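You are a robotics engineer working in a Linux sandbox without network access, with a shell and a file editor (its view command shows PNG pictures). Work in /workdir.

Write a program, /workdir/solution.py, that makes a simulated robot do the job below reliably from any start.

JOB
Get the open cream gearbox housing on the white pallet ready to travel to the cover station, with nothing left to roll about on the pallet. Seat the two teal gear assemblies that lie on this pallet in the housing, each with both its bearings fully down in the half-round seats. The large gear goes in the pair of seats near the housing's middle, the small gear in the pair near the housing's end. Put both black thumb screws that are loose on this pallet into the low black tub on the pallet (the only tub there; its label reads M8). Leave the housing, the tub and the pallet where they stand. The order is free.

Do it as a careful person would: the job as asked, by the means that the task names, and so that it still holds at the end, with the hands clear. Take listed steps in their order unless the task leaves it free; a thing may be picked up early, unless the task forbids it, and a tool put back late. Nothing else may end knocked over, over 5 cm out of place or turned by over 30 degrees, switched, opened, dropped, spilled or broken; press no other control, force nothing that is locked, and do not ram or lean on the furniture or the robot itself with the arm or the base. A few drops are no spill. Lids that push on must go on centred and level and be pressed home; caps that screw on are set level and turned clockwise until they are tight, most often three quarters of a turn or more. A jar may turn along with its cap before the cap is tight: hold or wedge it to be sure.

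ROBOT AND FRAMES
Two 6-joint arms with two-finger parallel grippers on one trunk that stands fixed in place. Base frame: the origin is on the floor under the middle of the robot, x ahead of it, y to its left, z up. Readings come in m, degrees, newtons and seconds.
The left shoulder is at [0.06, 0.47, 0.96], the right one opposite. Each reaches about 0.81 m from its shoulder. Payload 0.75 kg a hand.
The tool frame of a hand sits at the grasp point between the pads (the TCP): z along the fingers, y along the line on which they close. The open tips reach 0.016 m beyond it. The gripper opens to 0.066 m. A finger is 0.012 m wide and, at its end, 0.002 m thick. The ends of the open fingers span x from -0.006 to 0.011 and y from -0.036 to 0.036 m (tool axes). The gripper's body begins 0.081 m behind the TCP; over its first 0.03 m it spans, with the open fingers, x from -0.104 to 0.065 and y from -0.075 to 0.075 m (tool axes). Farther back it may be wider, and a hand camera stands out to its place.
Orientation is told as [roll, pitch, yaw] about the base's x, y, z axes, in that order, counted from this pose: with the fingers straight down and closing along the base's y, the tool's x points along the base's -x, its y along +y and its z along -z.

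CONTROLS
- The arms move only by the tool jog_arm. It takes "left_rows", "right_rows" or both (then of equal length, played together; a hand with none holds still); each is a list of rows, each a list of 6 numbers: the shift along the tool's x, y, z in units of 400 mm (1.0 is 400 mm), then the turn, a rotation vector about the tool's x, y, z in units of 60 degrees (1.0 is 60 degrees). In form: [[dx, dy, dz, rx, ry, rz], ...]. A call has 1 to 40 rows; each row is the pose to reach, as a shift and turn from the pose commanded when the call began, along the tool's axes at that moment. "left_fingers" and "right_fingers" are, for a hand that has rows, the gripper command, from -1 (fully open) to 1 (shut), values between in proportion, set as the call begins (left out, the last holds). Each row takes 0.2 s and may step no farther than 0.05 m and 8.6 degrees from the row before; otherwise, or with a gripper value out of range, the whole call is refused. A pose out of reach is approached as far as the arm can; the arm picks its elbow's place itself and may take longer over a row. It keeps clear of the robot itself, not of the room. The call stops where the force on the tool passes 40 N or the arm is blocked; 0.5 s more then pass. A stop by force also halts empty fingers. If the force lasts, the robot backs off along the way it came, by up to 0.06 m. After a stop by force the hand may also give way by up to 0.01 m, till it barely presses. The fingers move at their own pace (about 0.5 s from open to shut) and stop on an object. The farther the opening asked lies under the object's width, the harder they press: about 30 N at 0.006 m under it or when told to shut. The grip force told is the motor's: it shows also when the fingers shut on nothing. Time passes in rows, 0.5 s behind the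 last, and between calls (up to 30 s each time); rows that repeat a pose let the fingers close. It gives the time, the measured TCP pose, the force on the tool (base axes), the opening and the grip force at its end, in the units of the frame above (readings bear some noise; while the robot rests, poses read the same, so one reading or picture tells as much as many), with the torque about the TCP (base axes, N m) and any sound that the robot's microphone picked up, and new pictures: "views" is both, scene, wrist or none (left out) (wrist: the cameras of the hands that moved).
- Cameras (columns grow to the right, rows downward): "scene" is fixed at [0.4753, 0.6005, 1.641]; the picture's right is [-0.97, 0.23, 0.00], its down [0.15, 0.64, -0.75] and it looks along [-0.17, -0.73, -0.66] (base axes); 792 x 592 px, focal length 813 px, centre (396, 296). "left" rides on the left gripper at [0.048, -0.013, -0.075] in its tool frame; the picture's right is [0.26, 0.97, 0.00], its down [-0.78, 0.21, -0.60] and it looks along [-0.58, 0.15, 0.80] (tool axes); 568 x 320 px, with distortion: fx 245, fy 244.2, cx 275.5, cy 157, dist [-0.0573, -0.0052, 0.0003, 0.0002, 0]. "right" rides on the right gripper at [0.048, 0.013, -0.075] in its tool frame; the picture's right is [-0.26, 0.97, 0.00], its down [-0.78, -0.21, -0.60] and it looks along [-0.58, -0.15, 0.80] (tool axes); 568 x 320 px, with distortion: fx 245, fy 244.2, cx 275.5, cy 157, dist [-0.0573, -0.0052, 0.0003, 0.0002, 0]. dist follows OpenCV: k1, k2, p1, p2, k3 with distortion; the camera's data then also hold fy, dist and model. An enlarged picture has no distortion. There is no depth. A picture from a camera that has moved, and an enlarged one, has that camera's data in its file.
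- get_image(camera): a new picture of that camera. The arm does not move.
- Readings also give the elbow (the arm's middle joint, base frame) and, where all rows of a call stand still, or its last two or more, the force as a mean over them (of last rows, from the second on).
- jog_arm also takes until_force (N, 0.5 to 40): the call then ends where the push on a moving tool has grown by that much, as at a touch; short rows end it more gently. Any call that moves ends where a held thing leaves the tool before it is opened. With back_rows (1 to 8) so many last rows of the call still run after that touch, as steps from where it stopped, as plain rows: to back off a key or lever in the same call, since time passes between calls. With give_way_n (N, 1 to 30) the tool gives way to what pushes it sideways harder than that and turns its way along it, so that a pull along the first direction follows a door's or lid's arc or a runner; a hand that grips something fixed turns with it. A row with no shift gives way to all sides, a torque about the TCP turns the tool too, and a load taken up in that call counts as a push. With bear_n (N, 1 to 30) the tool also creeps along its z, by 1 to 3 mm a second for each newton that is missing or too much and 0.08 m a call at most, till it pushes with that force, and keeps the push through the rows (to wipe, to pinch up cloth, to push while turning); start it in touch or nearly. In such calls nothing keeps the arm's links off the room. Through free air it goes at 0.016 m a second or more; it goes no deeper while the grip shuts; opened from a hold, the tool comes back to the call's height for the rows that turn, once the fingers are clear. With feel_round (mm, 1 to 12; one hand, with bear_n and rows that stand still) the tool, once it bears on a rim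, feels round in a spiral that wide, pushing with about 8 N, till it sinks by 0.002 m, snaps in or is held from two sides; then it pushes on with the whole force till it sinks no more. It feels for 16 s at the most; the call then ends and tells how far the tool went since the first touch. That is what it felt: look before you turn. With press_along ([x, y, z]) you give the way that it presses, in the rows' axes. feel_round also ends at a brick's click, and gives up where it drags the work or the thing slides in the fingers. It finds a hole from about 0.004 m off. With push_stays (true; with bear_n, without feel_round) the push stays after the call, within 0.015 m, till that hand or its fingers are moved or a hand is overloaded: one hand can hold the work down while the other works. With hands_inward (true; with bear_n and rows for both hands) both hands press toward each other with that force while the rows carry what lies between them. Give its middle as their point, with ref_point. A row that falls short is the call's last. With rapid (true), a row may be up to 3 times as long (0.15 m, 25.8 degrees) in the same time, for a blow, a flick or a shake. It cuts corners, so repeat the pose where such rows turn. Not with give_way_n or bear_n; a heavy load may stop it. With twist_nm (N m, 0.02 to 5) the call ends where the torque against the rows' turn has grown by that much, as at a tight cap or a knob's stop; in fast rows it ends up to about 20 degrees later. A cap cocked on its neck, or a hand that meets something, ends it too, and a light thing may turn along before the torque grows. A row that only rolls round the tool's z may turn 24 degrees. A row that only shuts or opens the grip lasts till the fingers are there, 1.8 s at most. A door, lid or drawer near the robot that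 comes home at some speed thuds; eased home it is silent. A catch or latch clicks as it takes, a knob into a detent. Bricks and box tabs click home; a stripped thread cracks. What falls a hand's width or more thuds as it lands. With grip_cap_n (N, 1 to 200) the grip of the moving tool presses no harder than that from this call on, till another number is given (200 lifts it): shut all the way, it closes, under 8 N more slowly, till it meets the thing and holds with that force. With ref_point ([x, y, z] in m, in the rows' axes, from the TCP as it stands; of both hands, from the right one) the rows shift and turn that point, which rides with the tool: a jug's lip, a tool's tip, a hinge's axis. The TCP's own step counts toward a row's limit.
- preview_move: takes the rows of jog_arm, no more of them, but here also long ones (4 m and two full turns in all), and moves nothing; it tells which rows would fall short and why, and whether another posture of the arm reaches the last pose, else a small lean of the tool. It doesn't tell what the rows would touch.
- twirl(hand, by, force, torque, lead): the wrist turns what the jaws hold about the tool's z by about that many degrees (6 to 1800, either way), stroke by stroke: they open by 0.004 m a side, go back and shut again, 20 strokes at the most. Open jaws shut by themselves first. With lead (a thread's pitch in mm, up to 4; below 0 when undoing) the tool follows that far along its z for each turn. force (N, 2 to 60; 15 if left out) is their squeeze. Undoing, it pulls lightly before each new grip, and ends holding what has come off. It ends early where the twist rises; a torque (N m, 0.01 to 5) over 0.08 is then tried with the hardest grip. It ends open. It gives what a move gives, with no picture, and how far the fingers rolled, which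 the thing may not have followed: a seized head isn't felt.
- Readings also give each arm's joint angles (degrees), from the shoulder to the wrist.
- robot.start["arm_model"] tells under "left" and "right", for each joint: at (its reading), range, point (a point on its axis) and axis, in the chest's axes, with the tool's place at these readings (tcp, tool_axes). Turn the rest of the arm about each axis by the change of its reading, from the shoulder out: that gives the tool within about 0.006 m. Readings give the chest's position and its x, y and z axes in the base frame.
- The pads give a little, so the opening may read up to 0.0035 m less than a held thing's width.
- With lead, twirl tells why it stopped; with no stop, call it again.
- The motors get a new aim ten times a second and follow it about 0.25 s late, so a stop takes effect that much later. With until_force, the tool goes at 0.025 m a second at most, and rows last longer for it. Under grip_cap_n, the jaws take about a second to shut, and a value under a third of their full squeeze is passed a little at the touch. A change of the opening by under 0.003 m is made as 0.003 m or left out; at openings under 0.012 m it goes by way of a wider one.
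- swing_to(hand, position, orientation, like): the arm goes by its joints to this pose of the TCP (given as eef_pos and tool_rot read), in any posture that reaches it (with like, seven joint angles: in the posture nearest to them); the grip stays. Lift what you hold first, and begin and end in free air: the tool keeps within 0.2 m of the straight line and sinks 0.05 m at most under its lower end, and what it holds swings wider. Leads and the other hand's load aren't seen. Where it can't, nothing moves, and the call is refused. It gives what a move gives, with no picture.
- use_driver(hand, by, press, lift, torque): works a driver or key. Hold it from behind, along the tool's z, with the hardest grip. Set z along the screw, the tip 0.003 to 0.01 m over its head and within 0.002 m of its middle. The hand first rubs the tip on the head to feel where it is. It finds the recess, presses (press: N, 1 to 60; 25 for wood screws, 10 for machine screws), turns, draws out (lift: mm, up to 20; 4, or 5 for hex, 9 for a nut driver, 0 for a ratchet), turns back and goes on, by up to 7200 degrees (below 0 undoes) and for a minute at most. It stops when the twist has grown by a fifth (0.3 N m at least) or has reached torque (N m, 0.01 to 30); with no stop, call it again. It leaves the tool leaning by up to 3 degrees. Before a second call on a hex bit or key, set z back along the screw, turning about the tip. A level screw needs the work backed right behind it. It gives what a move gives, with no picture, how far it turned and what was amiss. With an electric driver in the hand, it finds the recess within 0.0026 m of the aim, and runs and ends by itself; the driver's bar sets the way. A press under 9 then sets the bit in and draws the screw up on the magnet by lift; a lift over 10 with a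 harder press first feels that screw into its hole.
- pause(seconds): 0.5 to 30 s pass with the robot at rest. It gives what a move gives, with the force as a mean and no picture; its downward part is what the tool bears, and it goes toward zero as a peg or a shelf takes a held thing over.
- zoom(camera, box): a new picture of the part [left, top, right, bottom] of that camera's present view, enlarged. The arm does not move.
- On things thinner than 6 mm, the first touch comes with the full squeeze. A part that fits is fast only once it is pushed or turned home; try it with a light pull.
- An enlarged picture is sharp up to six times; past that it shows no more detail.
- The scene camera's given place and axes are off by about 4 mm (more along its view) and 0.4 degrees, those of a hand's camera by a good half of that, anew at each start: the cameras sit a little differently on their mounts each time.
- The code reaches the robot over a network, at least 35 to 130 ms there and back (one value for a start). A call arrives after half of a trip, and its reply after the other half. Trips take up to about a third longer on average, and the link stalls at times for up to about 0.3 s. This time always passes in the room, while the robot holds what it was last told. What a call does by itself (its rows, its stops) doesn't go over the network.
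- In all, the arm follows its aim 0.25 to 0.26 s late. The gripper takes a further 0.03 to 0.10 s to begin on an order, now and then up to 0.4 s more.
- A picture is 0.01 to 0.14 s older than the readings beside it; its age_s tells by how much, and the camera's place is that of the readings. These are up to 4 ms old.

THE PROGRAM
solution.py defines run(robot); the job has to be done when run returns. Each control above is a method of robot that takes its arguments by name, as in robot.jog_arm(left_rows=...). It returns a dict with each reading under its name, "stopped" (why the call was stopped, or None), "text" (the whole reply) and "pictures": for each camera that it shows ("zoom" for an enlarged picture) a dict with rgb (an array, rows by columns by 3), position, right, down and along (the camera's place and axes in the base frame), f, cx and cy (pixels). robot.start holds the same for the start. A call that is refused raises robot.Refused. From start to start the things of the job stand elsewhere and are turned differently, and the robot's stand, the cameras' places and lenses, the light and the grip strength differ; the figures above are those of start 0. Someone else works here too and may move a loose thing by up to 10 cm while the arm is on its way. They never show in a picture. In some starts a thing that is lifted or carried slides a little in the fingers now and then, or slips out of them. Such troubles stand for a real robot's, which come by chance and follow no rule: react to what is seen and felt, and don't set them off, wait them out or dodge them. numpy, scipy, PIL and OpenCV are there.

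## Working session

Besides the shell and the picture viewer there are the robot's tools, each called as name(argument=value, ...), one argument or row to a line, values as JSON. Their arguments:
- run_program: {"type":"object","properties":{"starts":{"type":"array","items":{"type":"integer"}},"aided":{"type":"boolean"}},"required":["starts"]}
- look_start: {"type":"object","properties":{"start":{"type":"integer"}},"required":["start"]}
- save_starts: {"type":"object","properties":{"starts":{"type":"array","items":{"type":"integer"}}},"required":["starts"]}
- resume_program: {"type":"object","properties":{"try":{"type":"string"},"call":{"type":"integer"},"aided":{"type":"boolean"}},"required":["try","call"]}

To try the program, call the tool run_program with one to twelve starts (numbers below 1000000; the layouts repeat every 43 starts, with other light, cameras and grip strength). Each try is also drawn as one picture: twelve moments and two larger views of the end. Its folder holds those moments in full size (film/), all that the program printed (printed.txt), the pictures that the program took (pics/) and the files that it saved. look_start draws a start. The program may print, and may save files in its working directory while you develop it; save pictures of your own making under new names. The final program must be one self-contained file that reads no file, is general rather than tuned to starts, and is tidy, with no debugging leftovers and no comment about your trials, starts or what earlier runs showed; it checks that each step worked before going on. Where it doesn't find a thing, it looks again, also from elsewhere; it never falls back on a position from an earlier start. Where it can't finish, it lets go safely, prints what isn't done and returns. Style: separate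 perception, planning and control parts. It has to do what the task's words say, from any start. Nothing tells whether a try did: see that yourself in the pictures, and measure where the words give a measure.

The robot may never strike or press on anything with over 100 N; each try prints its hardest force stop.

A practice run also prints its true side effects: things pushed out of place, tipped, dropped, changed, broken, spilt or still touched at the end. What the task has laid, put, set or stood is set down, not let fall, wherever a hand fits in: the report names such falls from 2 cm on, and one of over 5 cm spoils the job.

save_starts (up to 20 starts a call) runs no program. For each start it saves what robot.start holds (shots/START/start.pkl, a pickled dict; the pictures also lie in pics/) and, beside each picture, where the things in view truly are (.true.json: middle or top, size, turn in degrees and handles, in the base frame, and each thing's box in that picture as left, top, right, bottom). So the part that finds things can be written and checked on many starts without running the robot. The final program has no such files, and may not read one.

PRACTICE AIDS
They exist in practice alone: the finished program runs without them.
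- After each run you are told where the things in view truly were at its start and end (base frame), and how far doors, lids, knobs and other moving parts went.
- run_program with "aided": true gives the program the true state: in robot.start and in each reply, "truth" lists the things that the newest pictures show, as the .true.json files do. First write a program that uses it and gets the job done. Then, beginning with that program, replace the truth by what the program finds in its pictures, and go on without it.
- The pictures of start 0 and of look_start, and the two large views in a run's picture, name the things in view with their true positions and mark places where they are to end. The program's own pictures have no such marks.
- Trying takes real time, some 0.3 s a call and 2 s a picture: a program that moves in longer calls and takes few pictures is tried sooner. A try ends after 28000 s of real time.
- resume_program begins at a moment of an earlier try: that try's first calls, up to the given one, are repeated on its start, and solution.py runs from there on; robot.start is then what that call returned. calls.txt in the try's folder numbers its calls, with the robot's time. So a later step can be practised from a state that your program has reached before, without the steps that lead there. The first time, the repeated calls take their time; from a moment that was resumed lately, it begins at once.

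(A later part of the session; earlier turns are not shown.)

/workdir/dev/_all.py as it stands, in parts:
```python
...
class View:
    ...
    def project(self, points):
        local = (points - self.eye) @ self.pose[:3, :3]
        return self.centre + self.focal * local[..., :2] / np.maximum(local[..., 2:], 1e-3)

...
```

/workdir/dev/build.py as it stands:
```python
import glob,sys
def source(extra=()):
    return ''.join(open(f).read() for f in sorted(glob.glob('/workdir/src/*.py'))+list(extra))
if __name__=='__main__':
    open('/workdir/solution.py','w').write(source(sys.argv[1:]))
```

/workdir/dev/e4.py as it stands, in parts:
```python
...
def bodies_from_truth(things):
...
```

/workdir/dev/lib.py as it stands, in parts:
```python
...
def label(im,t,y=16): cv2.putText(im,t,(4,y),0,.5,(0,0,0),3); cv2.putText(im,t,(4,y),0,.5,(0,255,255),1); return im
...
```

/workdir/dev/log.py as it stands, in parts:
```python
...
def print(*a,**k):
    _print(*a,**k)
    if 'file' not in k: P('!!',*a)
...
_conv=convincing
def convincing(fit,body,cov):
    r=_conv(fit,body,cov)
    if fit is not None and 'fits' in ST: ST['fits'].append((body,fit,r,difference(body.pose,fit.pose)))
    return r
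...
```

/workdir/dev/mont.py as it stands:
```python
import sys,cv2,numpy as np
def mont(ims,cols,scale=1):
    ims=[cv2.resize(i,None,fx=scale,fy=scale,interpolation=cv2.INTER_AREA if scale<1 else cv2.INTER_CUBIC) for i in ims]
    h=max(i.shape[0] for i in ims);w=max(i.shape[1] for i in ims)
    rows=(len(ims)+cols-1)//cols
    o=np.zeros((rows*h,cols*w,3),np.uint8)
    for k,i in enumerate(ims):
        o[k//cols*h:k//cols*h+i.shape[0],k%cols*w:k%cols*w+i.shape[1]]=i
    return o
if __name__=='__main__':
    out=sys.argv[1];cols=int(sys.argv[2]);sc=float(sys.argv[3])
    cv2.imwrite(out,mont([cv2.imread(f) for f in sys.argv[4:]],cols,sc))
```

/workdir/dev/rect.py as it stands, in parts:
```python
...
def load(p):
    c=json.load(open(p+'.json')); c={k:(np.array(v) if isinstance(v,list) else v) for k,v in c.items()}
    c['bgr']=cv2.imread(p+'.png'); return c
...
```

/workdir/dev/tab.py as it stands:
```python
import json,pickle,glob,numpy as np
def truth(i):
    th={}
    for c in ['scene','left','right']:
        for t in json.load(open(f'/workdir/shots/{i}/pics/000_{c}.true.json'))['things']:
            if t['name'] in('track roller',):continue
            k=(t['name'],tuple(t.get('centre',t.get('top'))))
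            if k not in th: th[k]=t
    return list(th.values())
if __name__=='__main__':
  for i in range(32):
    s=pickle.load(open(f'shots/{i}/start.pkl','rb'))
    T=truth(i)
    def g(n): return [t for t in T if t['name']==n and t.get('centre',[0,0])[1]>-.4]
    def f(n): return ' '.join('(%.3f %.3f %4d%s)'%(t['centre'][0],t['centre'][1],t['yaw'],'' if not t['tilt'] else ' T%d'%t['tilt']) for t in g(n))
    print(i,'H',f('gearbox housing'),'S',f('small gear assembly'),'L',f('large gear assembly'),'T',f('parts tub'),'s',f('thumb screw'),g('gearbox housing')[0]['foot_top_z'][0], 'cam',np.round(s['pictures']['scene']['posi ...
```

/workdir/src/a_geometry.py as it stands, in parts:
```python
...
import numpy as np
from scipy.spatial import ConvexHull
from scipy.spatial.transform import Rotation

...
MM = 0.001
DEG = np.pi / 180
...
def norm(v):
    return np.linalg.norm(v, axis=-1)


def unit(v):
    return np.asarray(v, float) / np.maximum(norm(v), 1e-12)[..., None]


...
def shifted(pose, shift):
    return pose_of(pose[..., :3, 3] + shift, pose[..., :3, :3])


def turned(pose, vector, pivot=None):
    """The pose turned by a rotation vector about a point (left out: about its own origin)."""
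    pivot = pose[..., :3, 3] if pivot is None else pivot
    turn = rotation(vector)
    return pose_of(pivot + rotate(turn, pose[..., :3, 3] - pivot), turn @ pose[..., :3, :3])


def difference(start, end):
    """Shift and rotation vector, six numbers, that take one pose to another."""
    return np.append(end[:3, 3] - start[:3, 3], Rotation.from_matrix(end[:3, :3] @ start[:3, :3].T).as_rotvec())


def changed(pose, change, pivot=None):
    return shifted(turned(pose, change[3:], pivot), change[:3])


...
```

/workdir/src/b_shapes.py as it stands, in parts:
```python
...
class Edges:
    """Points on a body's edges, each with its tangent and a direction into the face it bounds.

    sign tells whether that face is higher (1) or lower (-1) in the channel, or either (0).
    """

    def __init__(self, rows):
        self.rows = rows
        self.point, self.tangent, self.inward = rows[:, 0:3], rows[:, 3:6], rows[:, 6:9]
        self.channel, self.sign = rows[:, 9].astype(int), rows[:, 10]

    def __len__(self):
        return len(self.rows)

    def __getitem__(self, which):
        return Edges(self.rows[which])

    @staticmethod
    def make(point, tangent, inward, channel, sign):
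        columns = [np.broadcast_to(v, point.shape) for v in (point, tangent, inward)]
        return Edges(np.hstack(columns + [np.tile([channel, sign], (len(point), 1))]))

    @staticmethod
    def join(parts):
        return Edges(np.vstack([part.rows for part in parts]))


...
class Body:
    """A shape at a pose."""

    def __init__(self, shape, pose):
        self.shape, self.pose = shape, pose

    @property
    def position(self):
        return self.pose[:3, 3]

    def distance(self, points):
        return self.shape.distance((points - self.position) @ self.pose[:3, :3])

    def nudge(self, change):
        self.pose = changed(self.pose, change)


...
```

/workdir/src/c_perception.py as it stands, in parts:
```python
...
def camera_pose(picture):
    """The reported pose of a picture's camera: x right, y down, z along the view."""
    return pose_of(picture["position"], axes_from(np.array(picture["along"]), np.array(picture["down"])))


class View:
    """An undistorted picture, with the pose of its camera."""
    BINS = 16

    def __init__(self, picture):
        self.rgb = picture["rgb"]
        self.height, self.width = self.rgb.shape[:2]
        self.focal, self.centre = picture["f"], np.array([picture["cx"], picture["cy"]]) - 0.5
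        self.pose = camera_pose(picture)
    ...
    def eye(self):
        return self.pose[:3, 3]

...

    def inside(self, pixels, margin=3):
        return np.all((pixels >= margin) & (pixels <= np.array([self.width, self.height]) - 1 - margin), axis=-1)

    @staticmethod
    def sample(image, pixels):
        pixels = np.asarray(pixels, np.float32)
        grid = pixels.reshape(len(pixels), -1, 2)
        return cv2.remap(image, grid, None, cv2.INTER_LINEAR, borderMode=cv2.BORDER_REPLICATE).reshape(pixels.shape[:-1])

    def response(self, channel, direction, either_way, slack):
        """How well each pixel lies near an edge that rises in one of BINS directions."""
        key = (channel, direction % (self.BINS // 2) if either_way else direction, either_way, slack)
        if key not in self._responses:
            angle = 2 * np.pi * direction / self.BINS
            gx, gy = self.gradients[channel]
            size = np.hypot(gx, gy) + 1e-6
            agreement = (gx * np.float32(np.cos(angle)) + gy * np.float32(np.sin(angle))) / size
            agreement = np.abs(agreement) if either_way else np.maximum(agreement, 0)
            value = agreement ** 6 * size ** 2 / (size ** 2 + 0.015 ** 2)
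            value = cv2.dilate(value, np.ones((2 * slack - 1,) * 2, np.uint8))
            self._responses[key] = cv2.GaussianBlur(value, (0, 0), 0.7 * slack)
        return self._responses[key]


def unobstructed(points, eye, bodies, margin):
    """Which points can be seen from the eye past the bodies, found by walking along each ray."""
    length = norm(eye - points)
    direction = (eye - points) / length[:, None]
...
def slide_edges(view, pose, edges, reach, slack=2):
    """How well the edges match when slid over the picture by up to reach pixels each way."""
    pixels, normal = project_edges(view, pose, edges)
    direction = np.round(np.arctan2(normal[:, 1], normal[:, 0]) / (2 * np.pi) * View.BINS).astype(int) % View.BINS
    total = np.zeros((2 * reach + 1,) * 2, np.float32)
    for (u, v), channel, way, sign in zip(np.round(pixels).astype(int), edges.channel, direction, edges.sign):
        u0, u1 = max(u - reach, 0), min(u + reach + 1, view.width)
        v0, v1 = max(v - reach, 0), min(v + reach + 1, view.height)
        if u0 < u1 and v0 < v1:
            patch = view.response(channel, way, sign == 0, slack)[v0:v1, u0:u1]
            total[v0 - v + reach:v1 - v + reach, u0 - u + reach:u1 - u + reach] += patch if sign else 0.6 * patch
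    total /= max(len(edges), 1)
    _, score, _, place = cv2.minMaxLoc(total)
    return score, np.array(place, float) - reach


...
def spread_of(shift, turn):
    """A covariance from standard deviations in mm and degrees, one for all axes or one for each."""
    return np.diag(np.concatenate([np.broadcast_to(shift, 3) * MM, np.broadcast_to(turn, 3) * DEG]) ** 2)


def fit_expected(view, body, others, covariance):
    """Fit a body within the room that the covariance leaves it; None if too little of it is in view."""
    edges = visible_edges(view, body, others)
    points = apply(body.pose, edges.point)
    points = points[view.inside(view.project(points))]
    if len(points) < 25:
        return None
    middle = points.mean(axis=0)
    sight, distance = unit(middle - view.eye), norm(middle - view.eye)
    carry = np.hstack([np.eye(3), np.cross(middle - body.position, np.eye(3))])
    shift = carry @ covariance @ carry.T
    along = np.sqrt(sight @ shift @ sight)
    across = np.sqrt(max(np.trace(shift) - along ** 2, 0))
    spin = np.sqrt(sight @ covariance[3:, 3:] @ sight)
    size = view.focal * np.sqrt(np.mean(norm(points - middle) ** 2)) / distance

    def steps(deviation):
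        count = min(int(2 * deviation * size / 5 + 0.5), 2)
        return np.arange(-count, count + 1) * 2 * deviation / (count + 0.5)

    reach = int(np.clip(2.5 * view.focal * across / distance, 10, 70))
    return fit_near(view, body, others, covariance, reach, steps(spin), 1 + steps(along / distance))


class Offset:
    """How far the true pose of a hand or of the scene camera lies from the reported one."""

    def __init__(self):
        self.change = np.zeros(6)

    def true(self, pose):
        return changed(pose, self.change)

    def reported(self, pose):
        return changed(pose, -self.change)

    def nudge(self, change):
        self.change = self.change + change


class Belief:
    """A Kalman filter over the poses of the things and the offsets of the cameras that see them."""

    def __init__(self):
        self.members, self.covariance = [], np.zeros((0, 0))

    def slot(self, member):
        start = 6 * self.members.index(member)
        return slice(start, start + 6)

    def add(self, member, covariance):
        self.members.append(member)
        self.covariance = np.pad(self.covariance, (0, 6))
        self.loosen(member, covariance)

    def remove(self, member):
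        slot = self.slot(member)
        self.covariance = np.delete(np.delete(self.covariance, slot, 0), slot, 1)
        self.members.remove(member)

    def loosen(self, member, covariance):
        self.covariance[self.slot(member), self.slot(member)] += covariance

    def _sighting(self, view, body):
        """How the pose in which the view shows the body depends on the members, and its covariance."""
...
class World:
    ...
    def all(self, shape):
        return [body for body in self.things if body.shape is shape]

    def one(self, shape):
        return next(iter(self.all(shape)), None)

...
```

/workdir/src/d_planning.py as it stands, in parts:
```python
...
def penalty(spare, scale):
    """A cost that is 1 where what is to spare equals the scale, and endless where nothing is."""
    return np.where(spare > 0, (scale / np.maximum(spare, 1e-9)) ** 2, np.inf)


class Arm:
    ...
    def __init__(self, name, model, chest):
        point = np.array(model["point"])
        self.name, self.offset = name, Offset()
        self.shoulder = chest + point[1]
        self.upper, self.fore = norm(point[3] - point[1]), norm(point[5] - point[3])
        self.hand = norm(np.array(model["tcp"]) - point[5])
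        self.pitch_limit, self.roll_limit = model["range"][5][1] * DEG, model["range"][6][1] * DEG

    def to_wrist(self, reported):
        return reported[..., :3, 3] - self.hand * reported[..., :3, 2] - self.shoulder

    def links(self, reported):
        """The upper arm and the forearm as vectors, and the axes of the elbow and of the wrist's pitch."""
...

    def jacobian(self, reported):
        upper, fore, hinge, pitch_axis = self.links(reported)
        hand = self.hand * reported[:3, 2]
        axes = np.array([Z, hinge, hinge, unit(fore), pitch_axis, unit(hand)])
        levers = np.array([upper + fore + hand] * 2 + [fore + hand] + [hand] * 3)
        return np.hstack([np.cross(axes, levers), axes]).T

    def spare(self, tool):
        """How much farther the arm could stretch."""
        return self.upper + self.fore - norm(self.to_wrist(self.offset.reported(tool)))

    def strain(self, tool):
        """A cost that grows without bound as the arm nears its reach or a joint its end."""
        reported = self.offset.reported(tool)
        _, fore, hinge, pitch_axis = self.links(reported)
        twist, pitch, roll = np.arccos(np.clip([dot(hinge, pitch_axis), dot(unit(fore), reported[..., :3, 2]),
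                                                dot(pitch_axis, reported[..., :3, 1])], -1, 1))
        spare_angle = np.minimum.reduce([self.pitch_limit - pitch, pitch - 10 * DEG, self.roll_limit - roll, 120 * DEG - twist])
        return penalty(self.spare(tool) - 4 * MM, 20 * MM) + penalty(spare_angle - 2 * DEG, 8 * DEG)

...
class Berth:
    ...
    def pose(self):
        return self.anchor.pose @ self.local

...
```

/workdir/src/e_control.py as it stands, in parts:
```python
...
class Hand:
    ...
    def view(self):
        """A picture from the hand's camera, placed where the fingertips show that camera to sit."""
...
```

```bash
cd /workdir && cp -r src /tmp/src_old && python - <<'E'
import re
def sub(path, old, new):
    s=open(path).read(); assert s.count(old)==1,(path,old[:60],s.count(old)); open(path,'w').write(s.replace(old,new))
def between(path, a, b, new):
    s=open(path).read(); i=s.index(a); j=s.index(b,i) if b else len(s); open(path,'w').write(s[:i]+new+s[j:])
A,B,C,D,E,F=['src/'+n for n in('a_geometry.py','b_shapes.py','c_perception.py','d_planning.py','e_control.py','f_job.py')]
sub(A,"return shifted(turned(pose, change[3:], pivot), change[:3])","return shifted(turned(pose, change[..., 3:], pivot), change[..., :3])\n\n\ndef carry_over(lever):\n    \"\"\"The matrix that turns a small shift and turn at one point into those at a point this far from it.\"\"\"\n    return np.block([[np.eye(3), np.cross(lever, np.eye(3))], [np.zeros((3, 3)), np.eye(3)]])")

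between(C,"class View:","    @property\n    def eye",'''class Camera:
    """A pinhole camera at a pose."""

    def __init__(self, pose, focal, centre, size):
        self.pose, self.focal, self.centre, self.size = pose, focal, np.array(centre), np.array(size)

    def at(self, pose):
        return Camera(pose, self.focal, self.centre, self.size)

''')
between(C,"    def inside(self","    @staticmethod\n    def sample",'''    def inside(self, pixels, margin=3):
        return np.all((pixels >= margin) & (pixels <= self.size - 1 - margin), axis=-1)


class View(Camera):
    """An undistorted picture, with its camera."""
    BINS = 16

    def __init__(self, picture):
        self.rgb = picture["rgb"]
        super().__init__(camera_pose(picture), picture["f"], (picture["cx"] - 0.5, picture["cy"] - 0.5), self.rgb.shape[1::-1])
        red, green, blue = cv2.split(cv2.GaussianBlur(self.rgb.astype(np.float32), (0, 0), 0.8))
        self.light = 0.4 * red + 0.4 * green + 0.2 * blue
        self.teal = np.clip((np.minimum(green, 1.25 * blue) - red) / (green + red + 25), 0, 0.35)
        level = cv2.GaussianBlur(self.light, (0, 0), 6) + 40
        self.gradients = [(cv2.Sobel(channel, cv2.CV_32F, 1, 0) / 8 * gain, cv2.Sobel(channel, cv2.CV_32F, 0, 1) / 8 * gain)
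                          for channel, gain in ((self.light, 1 / level), (self.teal, 2.5))]
        self._responses = {}
        self.offset, self.carrier, self.place = None, self.pose, np.eye(4)

    def mount(self, offset, carrier, place):
        """Put the camera at its place on a carrier whose reported pose is off by the offset."""
        self.offset, self.carrier, self.place = offset, carrier, place
        self.pose = offset.true(carrier) @ place
        return self

''')
sub(C,"min(u + reach + 1, view.width)","min(u + reach + 1, view.size[0])")
sub(C,"min(v + reach + 1, view.height)","min(v + reach + 1, view.size[1])")
sub(C,"    carry = np.hstack([np.eye(3), np.cross(middle - body.position, np.eye(3))])\n","    carry = carry_over(middle - body.position)[:3]\n")
between(C,"class Offset:","def convincing",'''class Offset:
    """How far the true pose of the scene camera lies from the reported one."""
    PRIOR = spread_of(5, 0.5)

    def __init__(self):
        self.values = np.zeros(len(self.PRIOR))

    def basis(self, reported):
        """The shift and turn that each of the values stands for, as columns."""
        return np.eye(6)

    def true(self, reported):
        return changed(reported, self.basis(reported) @ self.values)

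    def reported(self, true):
        guess = true
        for _ in range(2 if true.ndim > 2 else 3):
            guess = changed(true, -self.basis(guess) @ self.values)
        return guess

    def nudge(self, change):
        self.values = self.values + change


class HandOffset(Offset):
    """The same for a hand: the errors of six joints, a shift fixed in the tool, and a rest in base axes."""
    PRIOR = block_diag(np.diag([1.0, 1.0, 1.0, 3.0, 3.0, 3.0]) ** 2 * DEG ** 2, np.eye(3) * (1.2 * MM) ** 2, spread_of(2.5, 0.2))

    def __init__(self, jacobian):
        super().__init__()
        self.jacobian = jacobian

    def basis(self, reported):
        basis = np.zeros(reported.shape[:-2] + (6, 15))
        basis[..., :6], basis[..., :3, 6:9], basis[..., 9:] = self.jacobian(reported), reported[..., :3, :3], np.eye(6)
        return basis

    @staticmethod
    def drift(distance, sag):
        """What the offset may change by when the hand moves this far and the joints sag by this angle."""
        return block_diag(np.diag([0, sag, sag, sag, sag, 0]) ** 2, np.zeros((3, 3)),
                          spread_of(min(0.15 + 8 * distance, 1.2), min(0.03 + 1.5 * distance, 0.25)))


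class Belief:
    """A Kalman filter over the poses of the things and the offsets of the cameras that see them."""

    def __init__(self):
        self.sizes, self.covariance = {}, np.zeros((0, 0))

    def slot(self, member):
        start = sum(itertools.islice(self.sizes.values(), list(self.sizes).index(member)))
        return slice(start, start + self.sizes[member])

    def add(self, member, covariance):
        self.sizes[member] = len(covariance)
        self.covariance = block_diag(self.covariance, covariance)

    def remove(self, member):
        slot = self.slot(member)
        self.covariance = np.delete(np.delete(self.covariance, slot, 0), slot, 1)
        del self.sizes[member]

    def loosen(self, member, covariance):
        self.covariance[self.slot(member), self.slot(member)] += covariance

    def _sighting(self, view, body):
        """How the pose in which the view shows the body depends on the members, and its covariance."""
        model = np.zeros((6, len(self.covariance)))
        model[:, self.slot(body)] = np.eye(6)
        model[:, self.slot(view.offset)] = -carry_over(body.position - view.carrier[:3, 3]) @ view.offset.basis(view.carrier)
        return model, model @ self.covariance @ model.T + spread_of(0.4, 0.25)

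    def expected(self, view, body):
        return self._sighting(view, body)[1]

    def update(self, view, body, fit):
        model, expected = self._sighting(view, body)
        gain = self.covariance @ model.T @ np.linalg.inv(expected)
        left = np.linalg.inv(np.linalg.inv(expected) + fit.information)
        change = gain @ difference(body.pose, fit.pose)
        self.covariance -= gain @ (expected - left) @ gain.T
        for member in self.sizes:
            member.nudge(change[self.slot(member)])
        view.mount(view.offset, view.carrier, view.place)


''')
sub(A,"from scipy.spatial import ConvexHull\n","from scipy.linalg import block_diag\nfrom scipy.spatial import ConvexHull\n")
sub(D,"self.name, self.offset = name, Offset()","self.name, self.offset = name, HandOffset(self.jacobian)")
between(D,"    def jacobian(self","    def spare",'''    def jacobian(self, reported):
        upper, fore, hinge, pitch_axis = self.links(reported)
        hand = self.hand * reported[..., :3, 2]
        axes = np.stack(np.broadcast_arrays(Z, hinge, hinge, unit(fore), pitch_axis, unit(hand)), axis=-1)
        levers = np.stack([upper + fore + hand] * 2 + [fore + hand] + [hand] * 3, axis=-1)
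        return np.concatenate([np.cross(axes, levers, axis=-2), axes], axis=-2)

    def turns(self, start, end):
        """The turns of the joints between two reported poses that lie close together."""
        change = difference(start, end)
        return np.linalg.solve(self.jacobian(changed(start, change / 2)), change)

    def after(self, start, turns):
        """The reported pose after small turns of the joints."""
        return changed(start, self.jacobian(changed(start, self.jacobian(start) @ turns / 2)) @ turns)

''')
sub(D,"penalty(self.spare(tool) - 4 * MM, 20 * MM)","penalty(self.upper + self.fore - norm(self.to_wrist(reported)) - 4 * MM, 20 * MM)")
E
grep -n "view.width\|view.height\|\.width\|\.height" src/c_perception.py dev/lib.py dev/log.py
```

```text
dev/lib.py:11:    s=im.shape[1]/view.width
```

```bash
cd /workdir && sed -i 's/view.width/view.size[0]/' dev/lib.py && cat > dev/p1.py <<'E'
from lib import *
from tab import truth
ims=[]
for i in map(int,sys.argv[1:]):
    st=pickle.load(open(f'shots/{i}/start.pkl','rb')); v=View(st['pictures']['scene'])
    p=[t for t in truth(i) if t['name']=='workpiece pallet' and t['centre'][1]>-.3][0]; print(i,p)
    c=np.array(p['centre'])
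    x,y=np.meshgrid(np.arange(-260,260)*MM,np.arange(-260,260)*MM,indexing='ij')
    P=np.stack([c[0]-x,c[1]-y,x*0+.92],-1); px=v.project(P).astype(np.float32)
    im=cv2.remap(v.rgb[...,::-1],px,None,cv2.INTER_CUBIC)
    for a in(-191,191): im[260+a,::4]=(0,0,255)
    for a in(-175,175): im[::4,260+a]=(0,0,255)
    ims.append(label(im,str(i)))
cv2.imwrite('/tmp/m1.jpg',np.vstack([np.hstack(ims[:3]),np.hstack(ims[3:6])]))
E
python dev/p1.py 4 12 14 17 30 9
```

```text
4 {'name': 'workpiece pallet', 'centre': [0.473, -0.007, 0.907], 'size': [0.382, 0.35, 0.026], 'yaw': 180.0, 'tilt': 0, 'foot_top_z': [0.894, 0.92], 'box': [351, 274, 723, 592]}Traceback (most recent call last):
  File "/workdir/dev/p1.py", line 6, in <module>
    p=[t for t in truth(i) if t['name']=='workpiece pallet' and t['centre'][1]>-.3][0]; print(i,p)
      ~~~~~~~~~~~~~~~~~~~~~~~~~~~~~~~~~~~~~~~~~~~~~~~~~~~~~~~~~~~~~~~~~~~~~~~~~~~~~^^^
IndexError: list index out of range
```

View /tmp/m1.jpg

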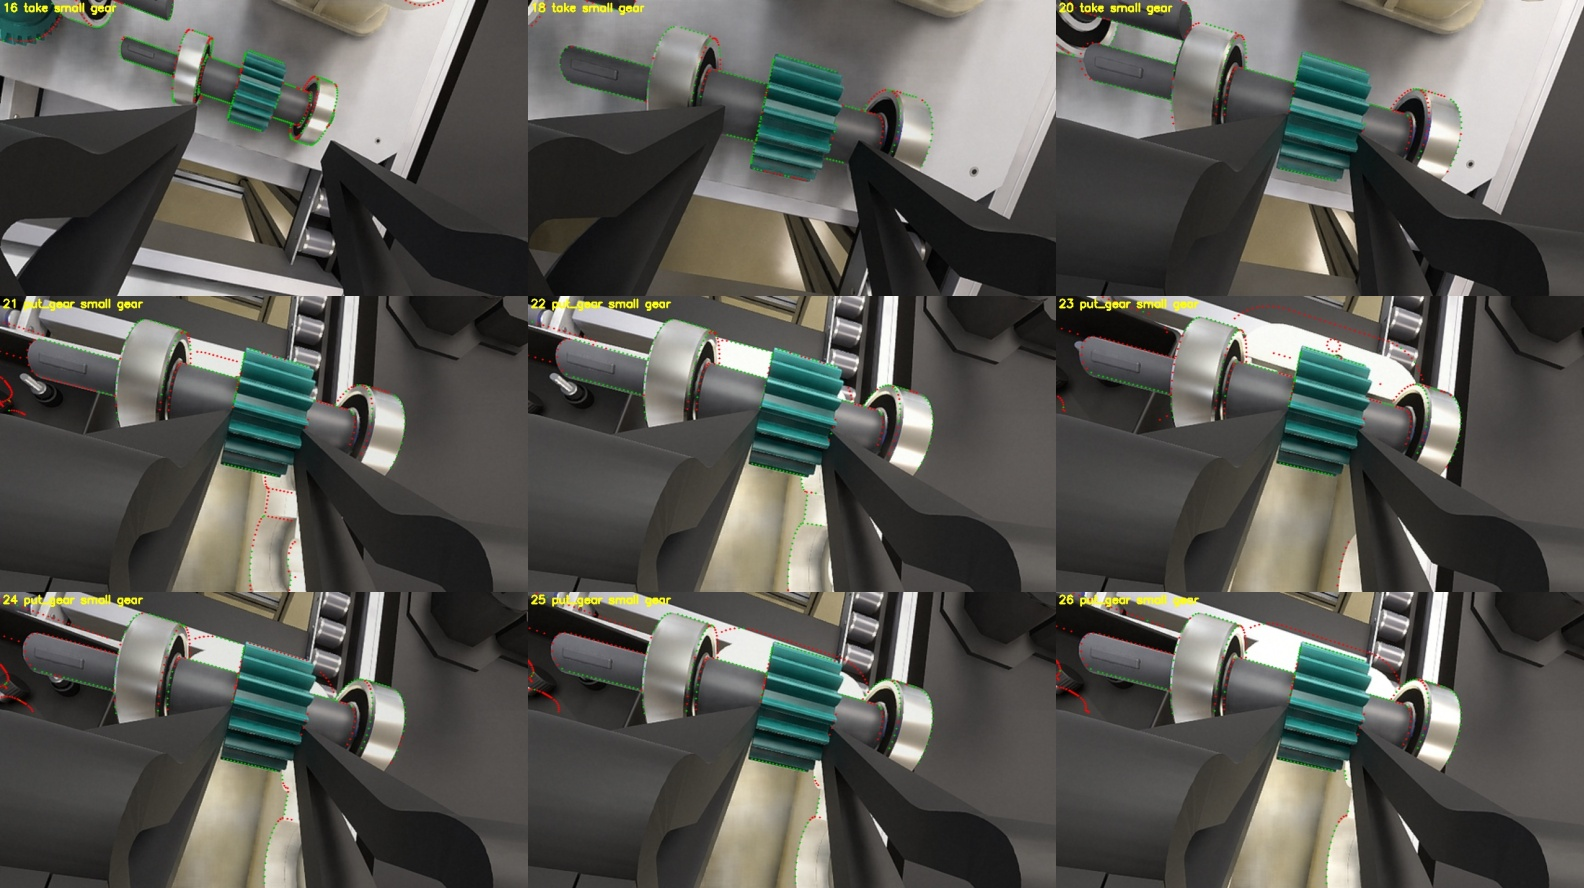

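```bash
cd /workdir && python - <<'E'
s=open('dev/p1.py').read()
s=s.replace("""p=[t for t in truth(i) if t['name']=='workpiece pallet' and t['centre'][1]>-.3][0]; print(i,p)
    c=np.array(p['centre'])""","""B=bodies_from_truth(truth(i)); c=B['small'].position+[.05,-.135,0] if 'small' in B else B['large'].position-[.1,.11,0]""")
open('dev/p1.py','w').write(s)
E
python dev/p1.py 4 12 14 17 30 9; python dev/tab.py | cut -c1-220
```

```text
0 H (0.395 -0.040  180) S (0.423 0.128  180) L (0.573 0.103  180) T (0.580 -0.052  163) s (0.291 0.045 -170) (0.294 -0.100  118) 0.92 cam [0.48 0.6  1.64] 813
1 H (0.395 -0.040  180) S (0.423 0.128  180) L (0.573 0.103  180) T (0.564 -0.025   74) s (0.303 0.092  170) (0.290 -0.120   71) 0.92 cam [1.02 0.48 1.89] 813
2 H (0.495 -0.041  180) S (0.523 0.127  180) L (0.673 0.102  180) T (0.677 -0.064  100) s (0.427 0.107  134) (0.392 -0.149   13) 0.92 cam [0.04 0.72 1.84] 540
3 H (0.497 -0.016 -177) S (0.473 0.177  180) L (0.623 0.152  180) T (0.642 -0.042  -94) s (0.353 0.105 -111) (0.350 -0.074  162) 0.92 cam [1.08 0.73 1.71] 813
4 H (0.395 -0.040  180) S (0.423 0.128  180) L (0.573 0.103  180) T (0.560 -0.101   -4) s (0.301 0.019  160) (0.292 -0.119  -91) 0.92 cam [ 0.43 -0.5   1.73] 813
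5 H (0.395 -0.041  180) S (0.423 0.127  180) L (0.573 0.102  180) T (0.554 -0.107   57) s (0.346 0.111  106) (0.291 -0.117 -108) 0.92 cam [0.54 0.45 1.73] 767
6 H (0.445 0.010  180) S (0.473 0.178  180) L (0.623 0.153  180) T (0.611 0.034  177) s (0.346 0.136   66) (0.351 -0.089    3) 0.92 cam [ 0.06 -0.75  1.67] 774
7 H (0.395 -0.041  180) S (0.423 0.127  180) L (0.573 0.102  180) T (0.557 -0.146  180) s (0.299 0.058  -24) (0.302 -0.108  148) 0.92 cam [0.64 0.53 1.6 ] 754
8 H (0.395 -0.041  180) S (0.423 0.127  180) L (0.573 0.102  180) T (0.575 -0.102  -19) s (0.315 0.095   60) (0.297 -0.099  138) 0.92 cam [ 0.55 -0.42  1.77] 793
9 H (0.395 -0.040  180) S (0.423 0.128  180) L (0.573 0.103  180) T (0.584 0.003    3) s (0.292 0.029   51) (0.301 -0.090   29) 0.92 cam [ 0.83 -0.62  1.94] 813
10 H (0.397 -0.093    1) S (0.423 0.127  180) L (0.573 0.102  180) T (0.577 -0.087   36) s (0.328 0.120  -98) (0.301 -0.049   28) 0.92 cam [0.53 0.57 1.63] 812
11 H (0.434 -0.056    9) S (0.423 0.127  180) L (0.573 0.102  180) T (0.589 -0.087   93) s (0.318 0.017   -7) (0.291 -0.072  -79) 0.92 cam [ 0.57 -0.41  1.75] 771
12 H (0.404 0.030 -176) S (0.423 0.228  180) L (0.573 0.203  180) T (0.574 0.004 -114) s (0.368 0.172  -67) (0.292 0.031  113) 0.92 cam [ 0.01 -0.76  1.65] 799
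13 H (0.395 0.010  180) S (0.423 0.178  180) L (0.573 0.153  180) T (0.563 -0.048  144) s (0.299 0.097   29) (0.299 0.012  -63) 0.92 cam [0.35 0.45 1.79] 656
14 H (0.395 -0.040  180) S (0.423 0.128  180) L (0.573 0.103  180) T (0.563 -0.063  170) s (0.316 0.119 -128) (0.302 -0.156 -160) 0.92 cam [ 0.97 -0.16  1.59] 813
15 H (0.445 0.110  180) S (0.473 0.278  180) L (0.623 0.253  180) T (0.647 0.047 -106) s (0.350 0.220  -75) (0.391 -0.022   34) 0.92 cam [ 0.08 -0.67  1.74] 635
16 H (0.395 -0.040  180) S (0.423 0.128  180) L (0.573 0.103  180) T (0.562 -0.025  -82) s (0.322 0.127  -15) (0.293 -0.122 -111) 0.92 cam [0.54 0.44 1.74] 716
17 H (0.445 0.010  180) S (0.473 0.178  180) L (0.623 0.153  180) T (0.608 -0.058  109) s (0.364 0.180   97) (0.347 -0.058  -89) 0.92 cam [ 0.2  -0.63  1.52] 813
18 H (0.395 0.060  180) S (0.423 0.228  180) L (0.573 0.203  180) T (0.580 0.088 -157) s (0.334 0.214   54) (0.298 -0.054  -54) 0.92 cam [0.69 0.62 2.07] 813
19 H (0.395 -0.041  180) S (0.423 0.127  180) L (0.573 0.102  180) T (0.575 -0.127 -100) s (0.321 0.152 -152) (0.386 -0.172 -131) 0.92 cam [ 0.55 -0.48  1.73] 746
20 H (0.445 0.010  180) S (0.473 0.178  180) L (0.623 0.153  180) T (0.626 -0.008  127) s (0.349 0.042  146) (0.353 -0.041  -55) 0.92 cam [0.64 0.59 1.56] 734
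21 H (0.445 0.009  180) S (0.473 0.177  180) L (0.623 0.152  180) T (0.612 0.030 -152) s (0.386 0.197  106) (0.379 -0.122  -16) 0.92 cam [ 0.79 -0.37  1.69] 813
22 H (0.395 -0.041  180) S (0.423 0.127  180) L (0.573 0.102  180) T (0.587 -0.064 -108) s (0.345 0.150   -8) (0.371 -0.173  -94) 0.92 cam [ 0.74 -0.41  1.68] 776
23 H (0.395 -0.041  180) S (0.423 0.127  180) L (0.573 0.102  180) T (0.551 -0.036  105) s (0.321 0.120 -155) (0.295 -0.147  103) 0.92 cam [0.67 0.55 1.57] 747
24 H (0.395 -0.040  180) S (0.423 0.128  180) L (0.573 0.103  180) T (0.582 -0.053  -55) s (0.339 0.108  109) (0.296 -0.149  127) 0.92 cam [0.74 0.43 1.67] 677
25 H (0.445 0.010  180) S (0.473 0.178  180) L (0.623 0.153  180) T (0.621 -0.040   62) s (0.368 0.201   28) (0.407 -0.122   87) 0.92 cam [ 0.77 -0.37  1.68] 749
26 H (0.445 0.110  180) S (0.473 0.278  180) L (0.623 0.253  180) T (0.622 0.113   48) s (0.365 0.244   -2) (0.352 0.043  140) 0.92 cam [0.35 0.68 2.12] 813
27 H (0.395 -0.041  180) S (0.423 0.127  180) L (0.573 0.102  180) T (0.574 -0.114   72) s (0.302 0.028  -40) (0.295 -0.141  132) 0.92 cam [0.57 0.79 1.89] 813
28 H (0.445 0.010  180) S (0.473 0.178  180) L (0.623 0.153  180) T (0.616 -0.003 -152) s (0.370 0.187  161) (0.356 -0.087    7) 0.92 cam [ 0.51 -0.44  1.74] 797
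29 H (0.395 0.010  180) S (0.423 0.178  180) L (0.573 0.153  180) T (0.580 0.034  -16) s (0.298 0.071  -93) (0.298 -0.032  122) 0.92 cam [ 0.04 -0.63  1.77] 680
30 H (0.419 0.024  175) S (0.473 0.177  180) L (0.623 0.152  180) T (0.593 -0.092   -3) s (0.392 0.168   -9) (0.386 -0.125  103) 0.92 cam [1.07 0.75 2.3 ] 813
31 H (0.395 -0.040  180) S (0.423 0.128  180) L (0.573 0.103  180) T (0.562 -0.029  134) s (0.306 0.136    9) (0.295 -0.090 -119) 0.92 cam [0.64 0.82 1.87] 813
```

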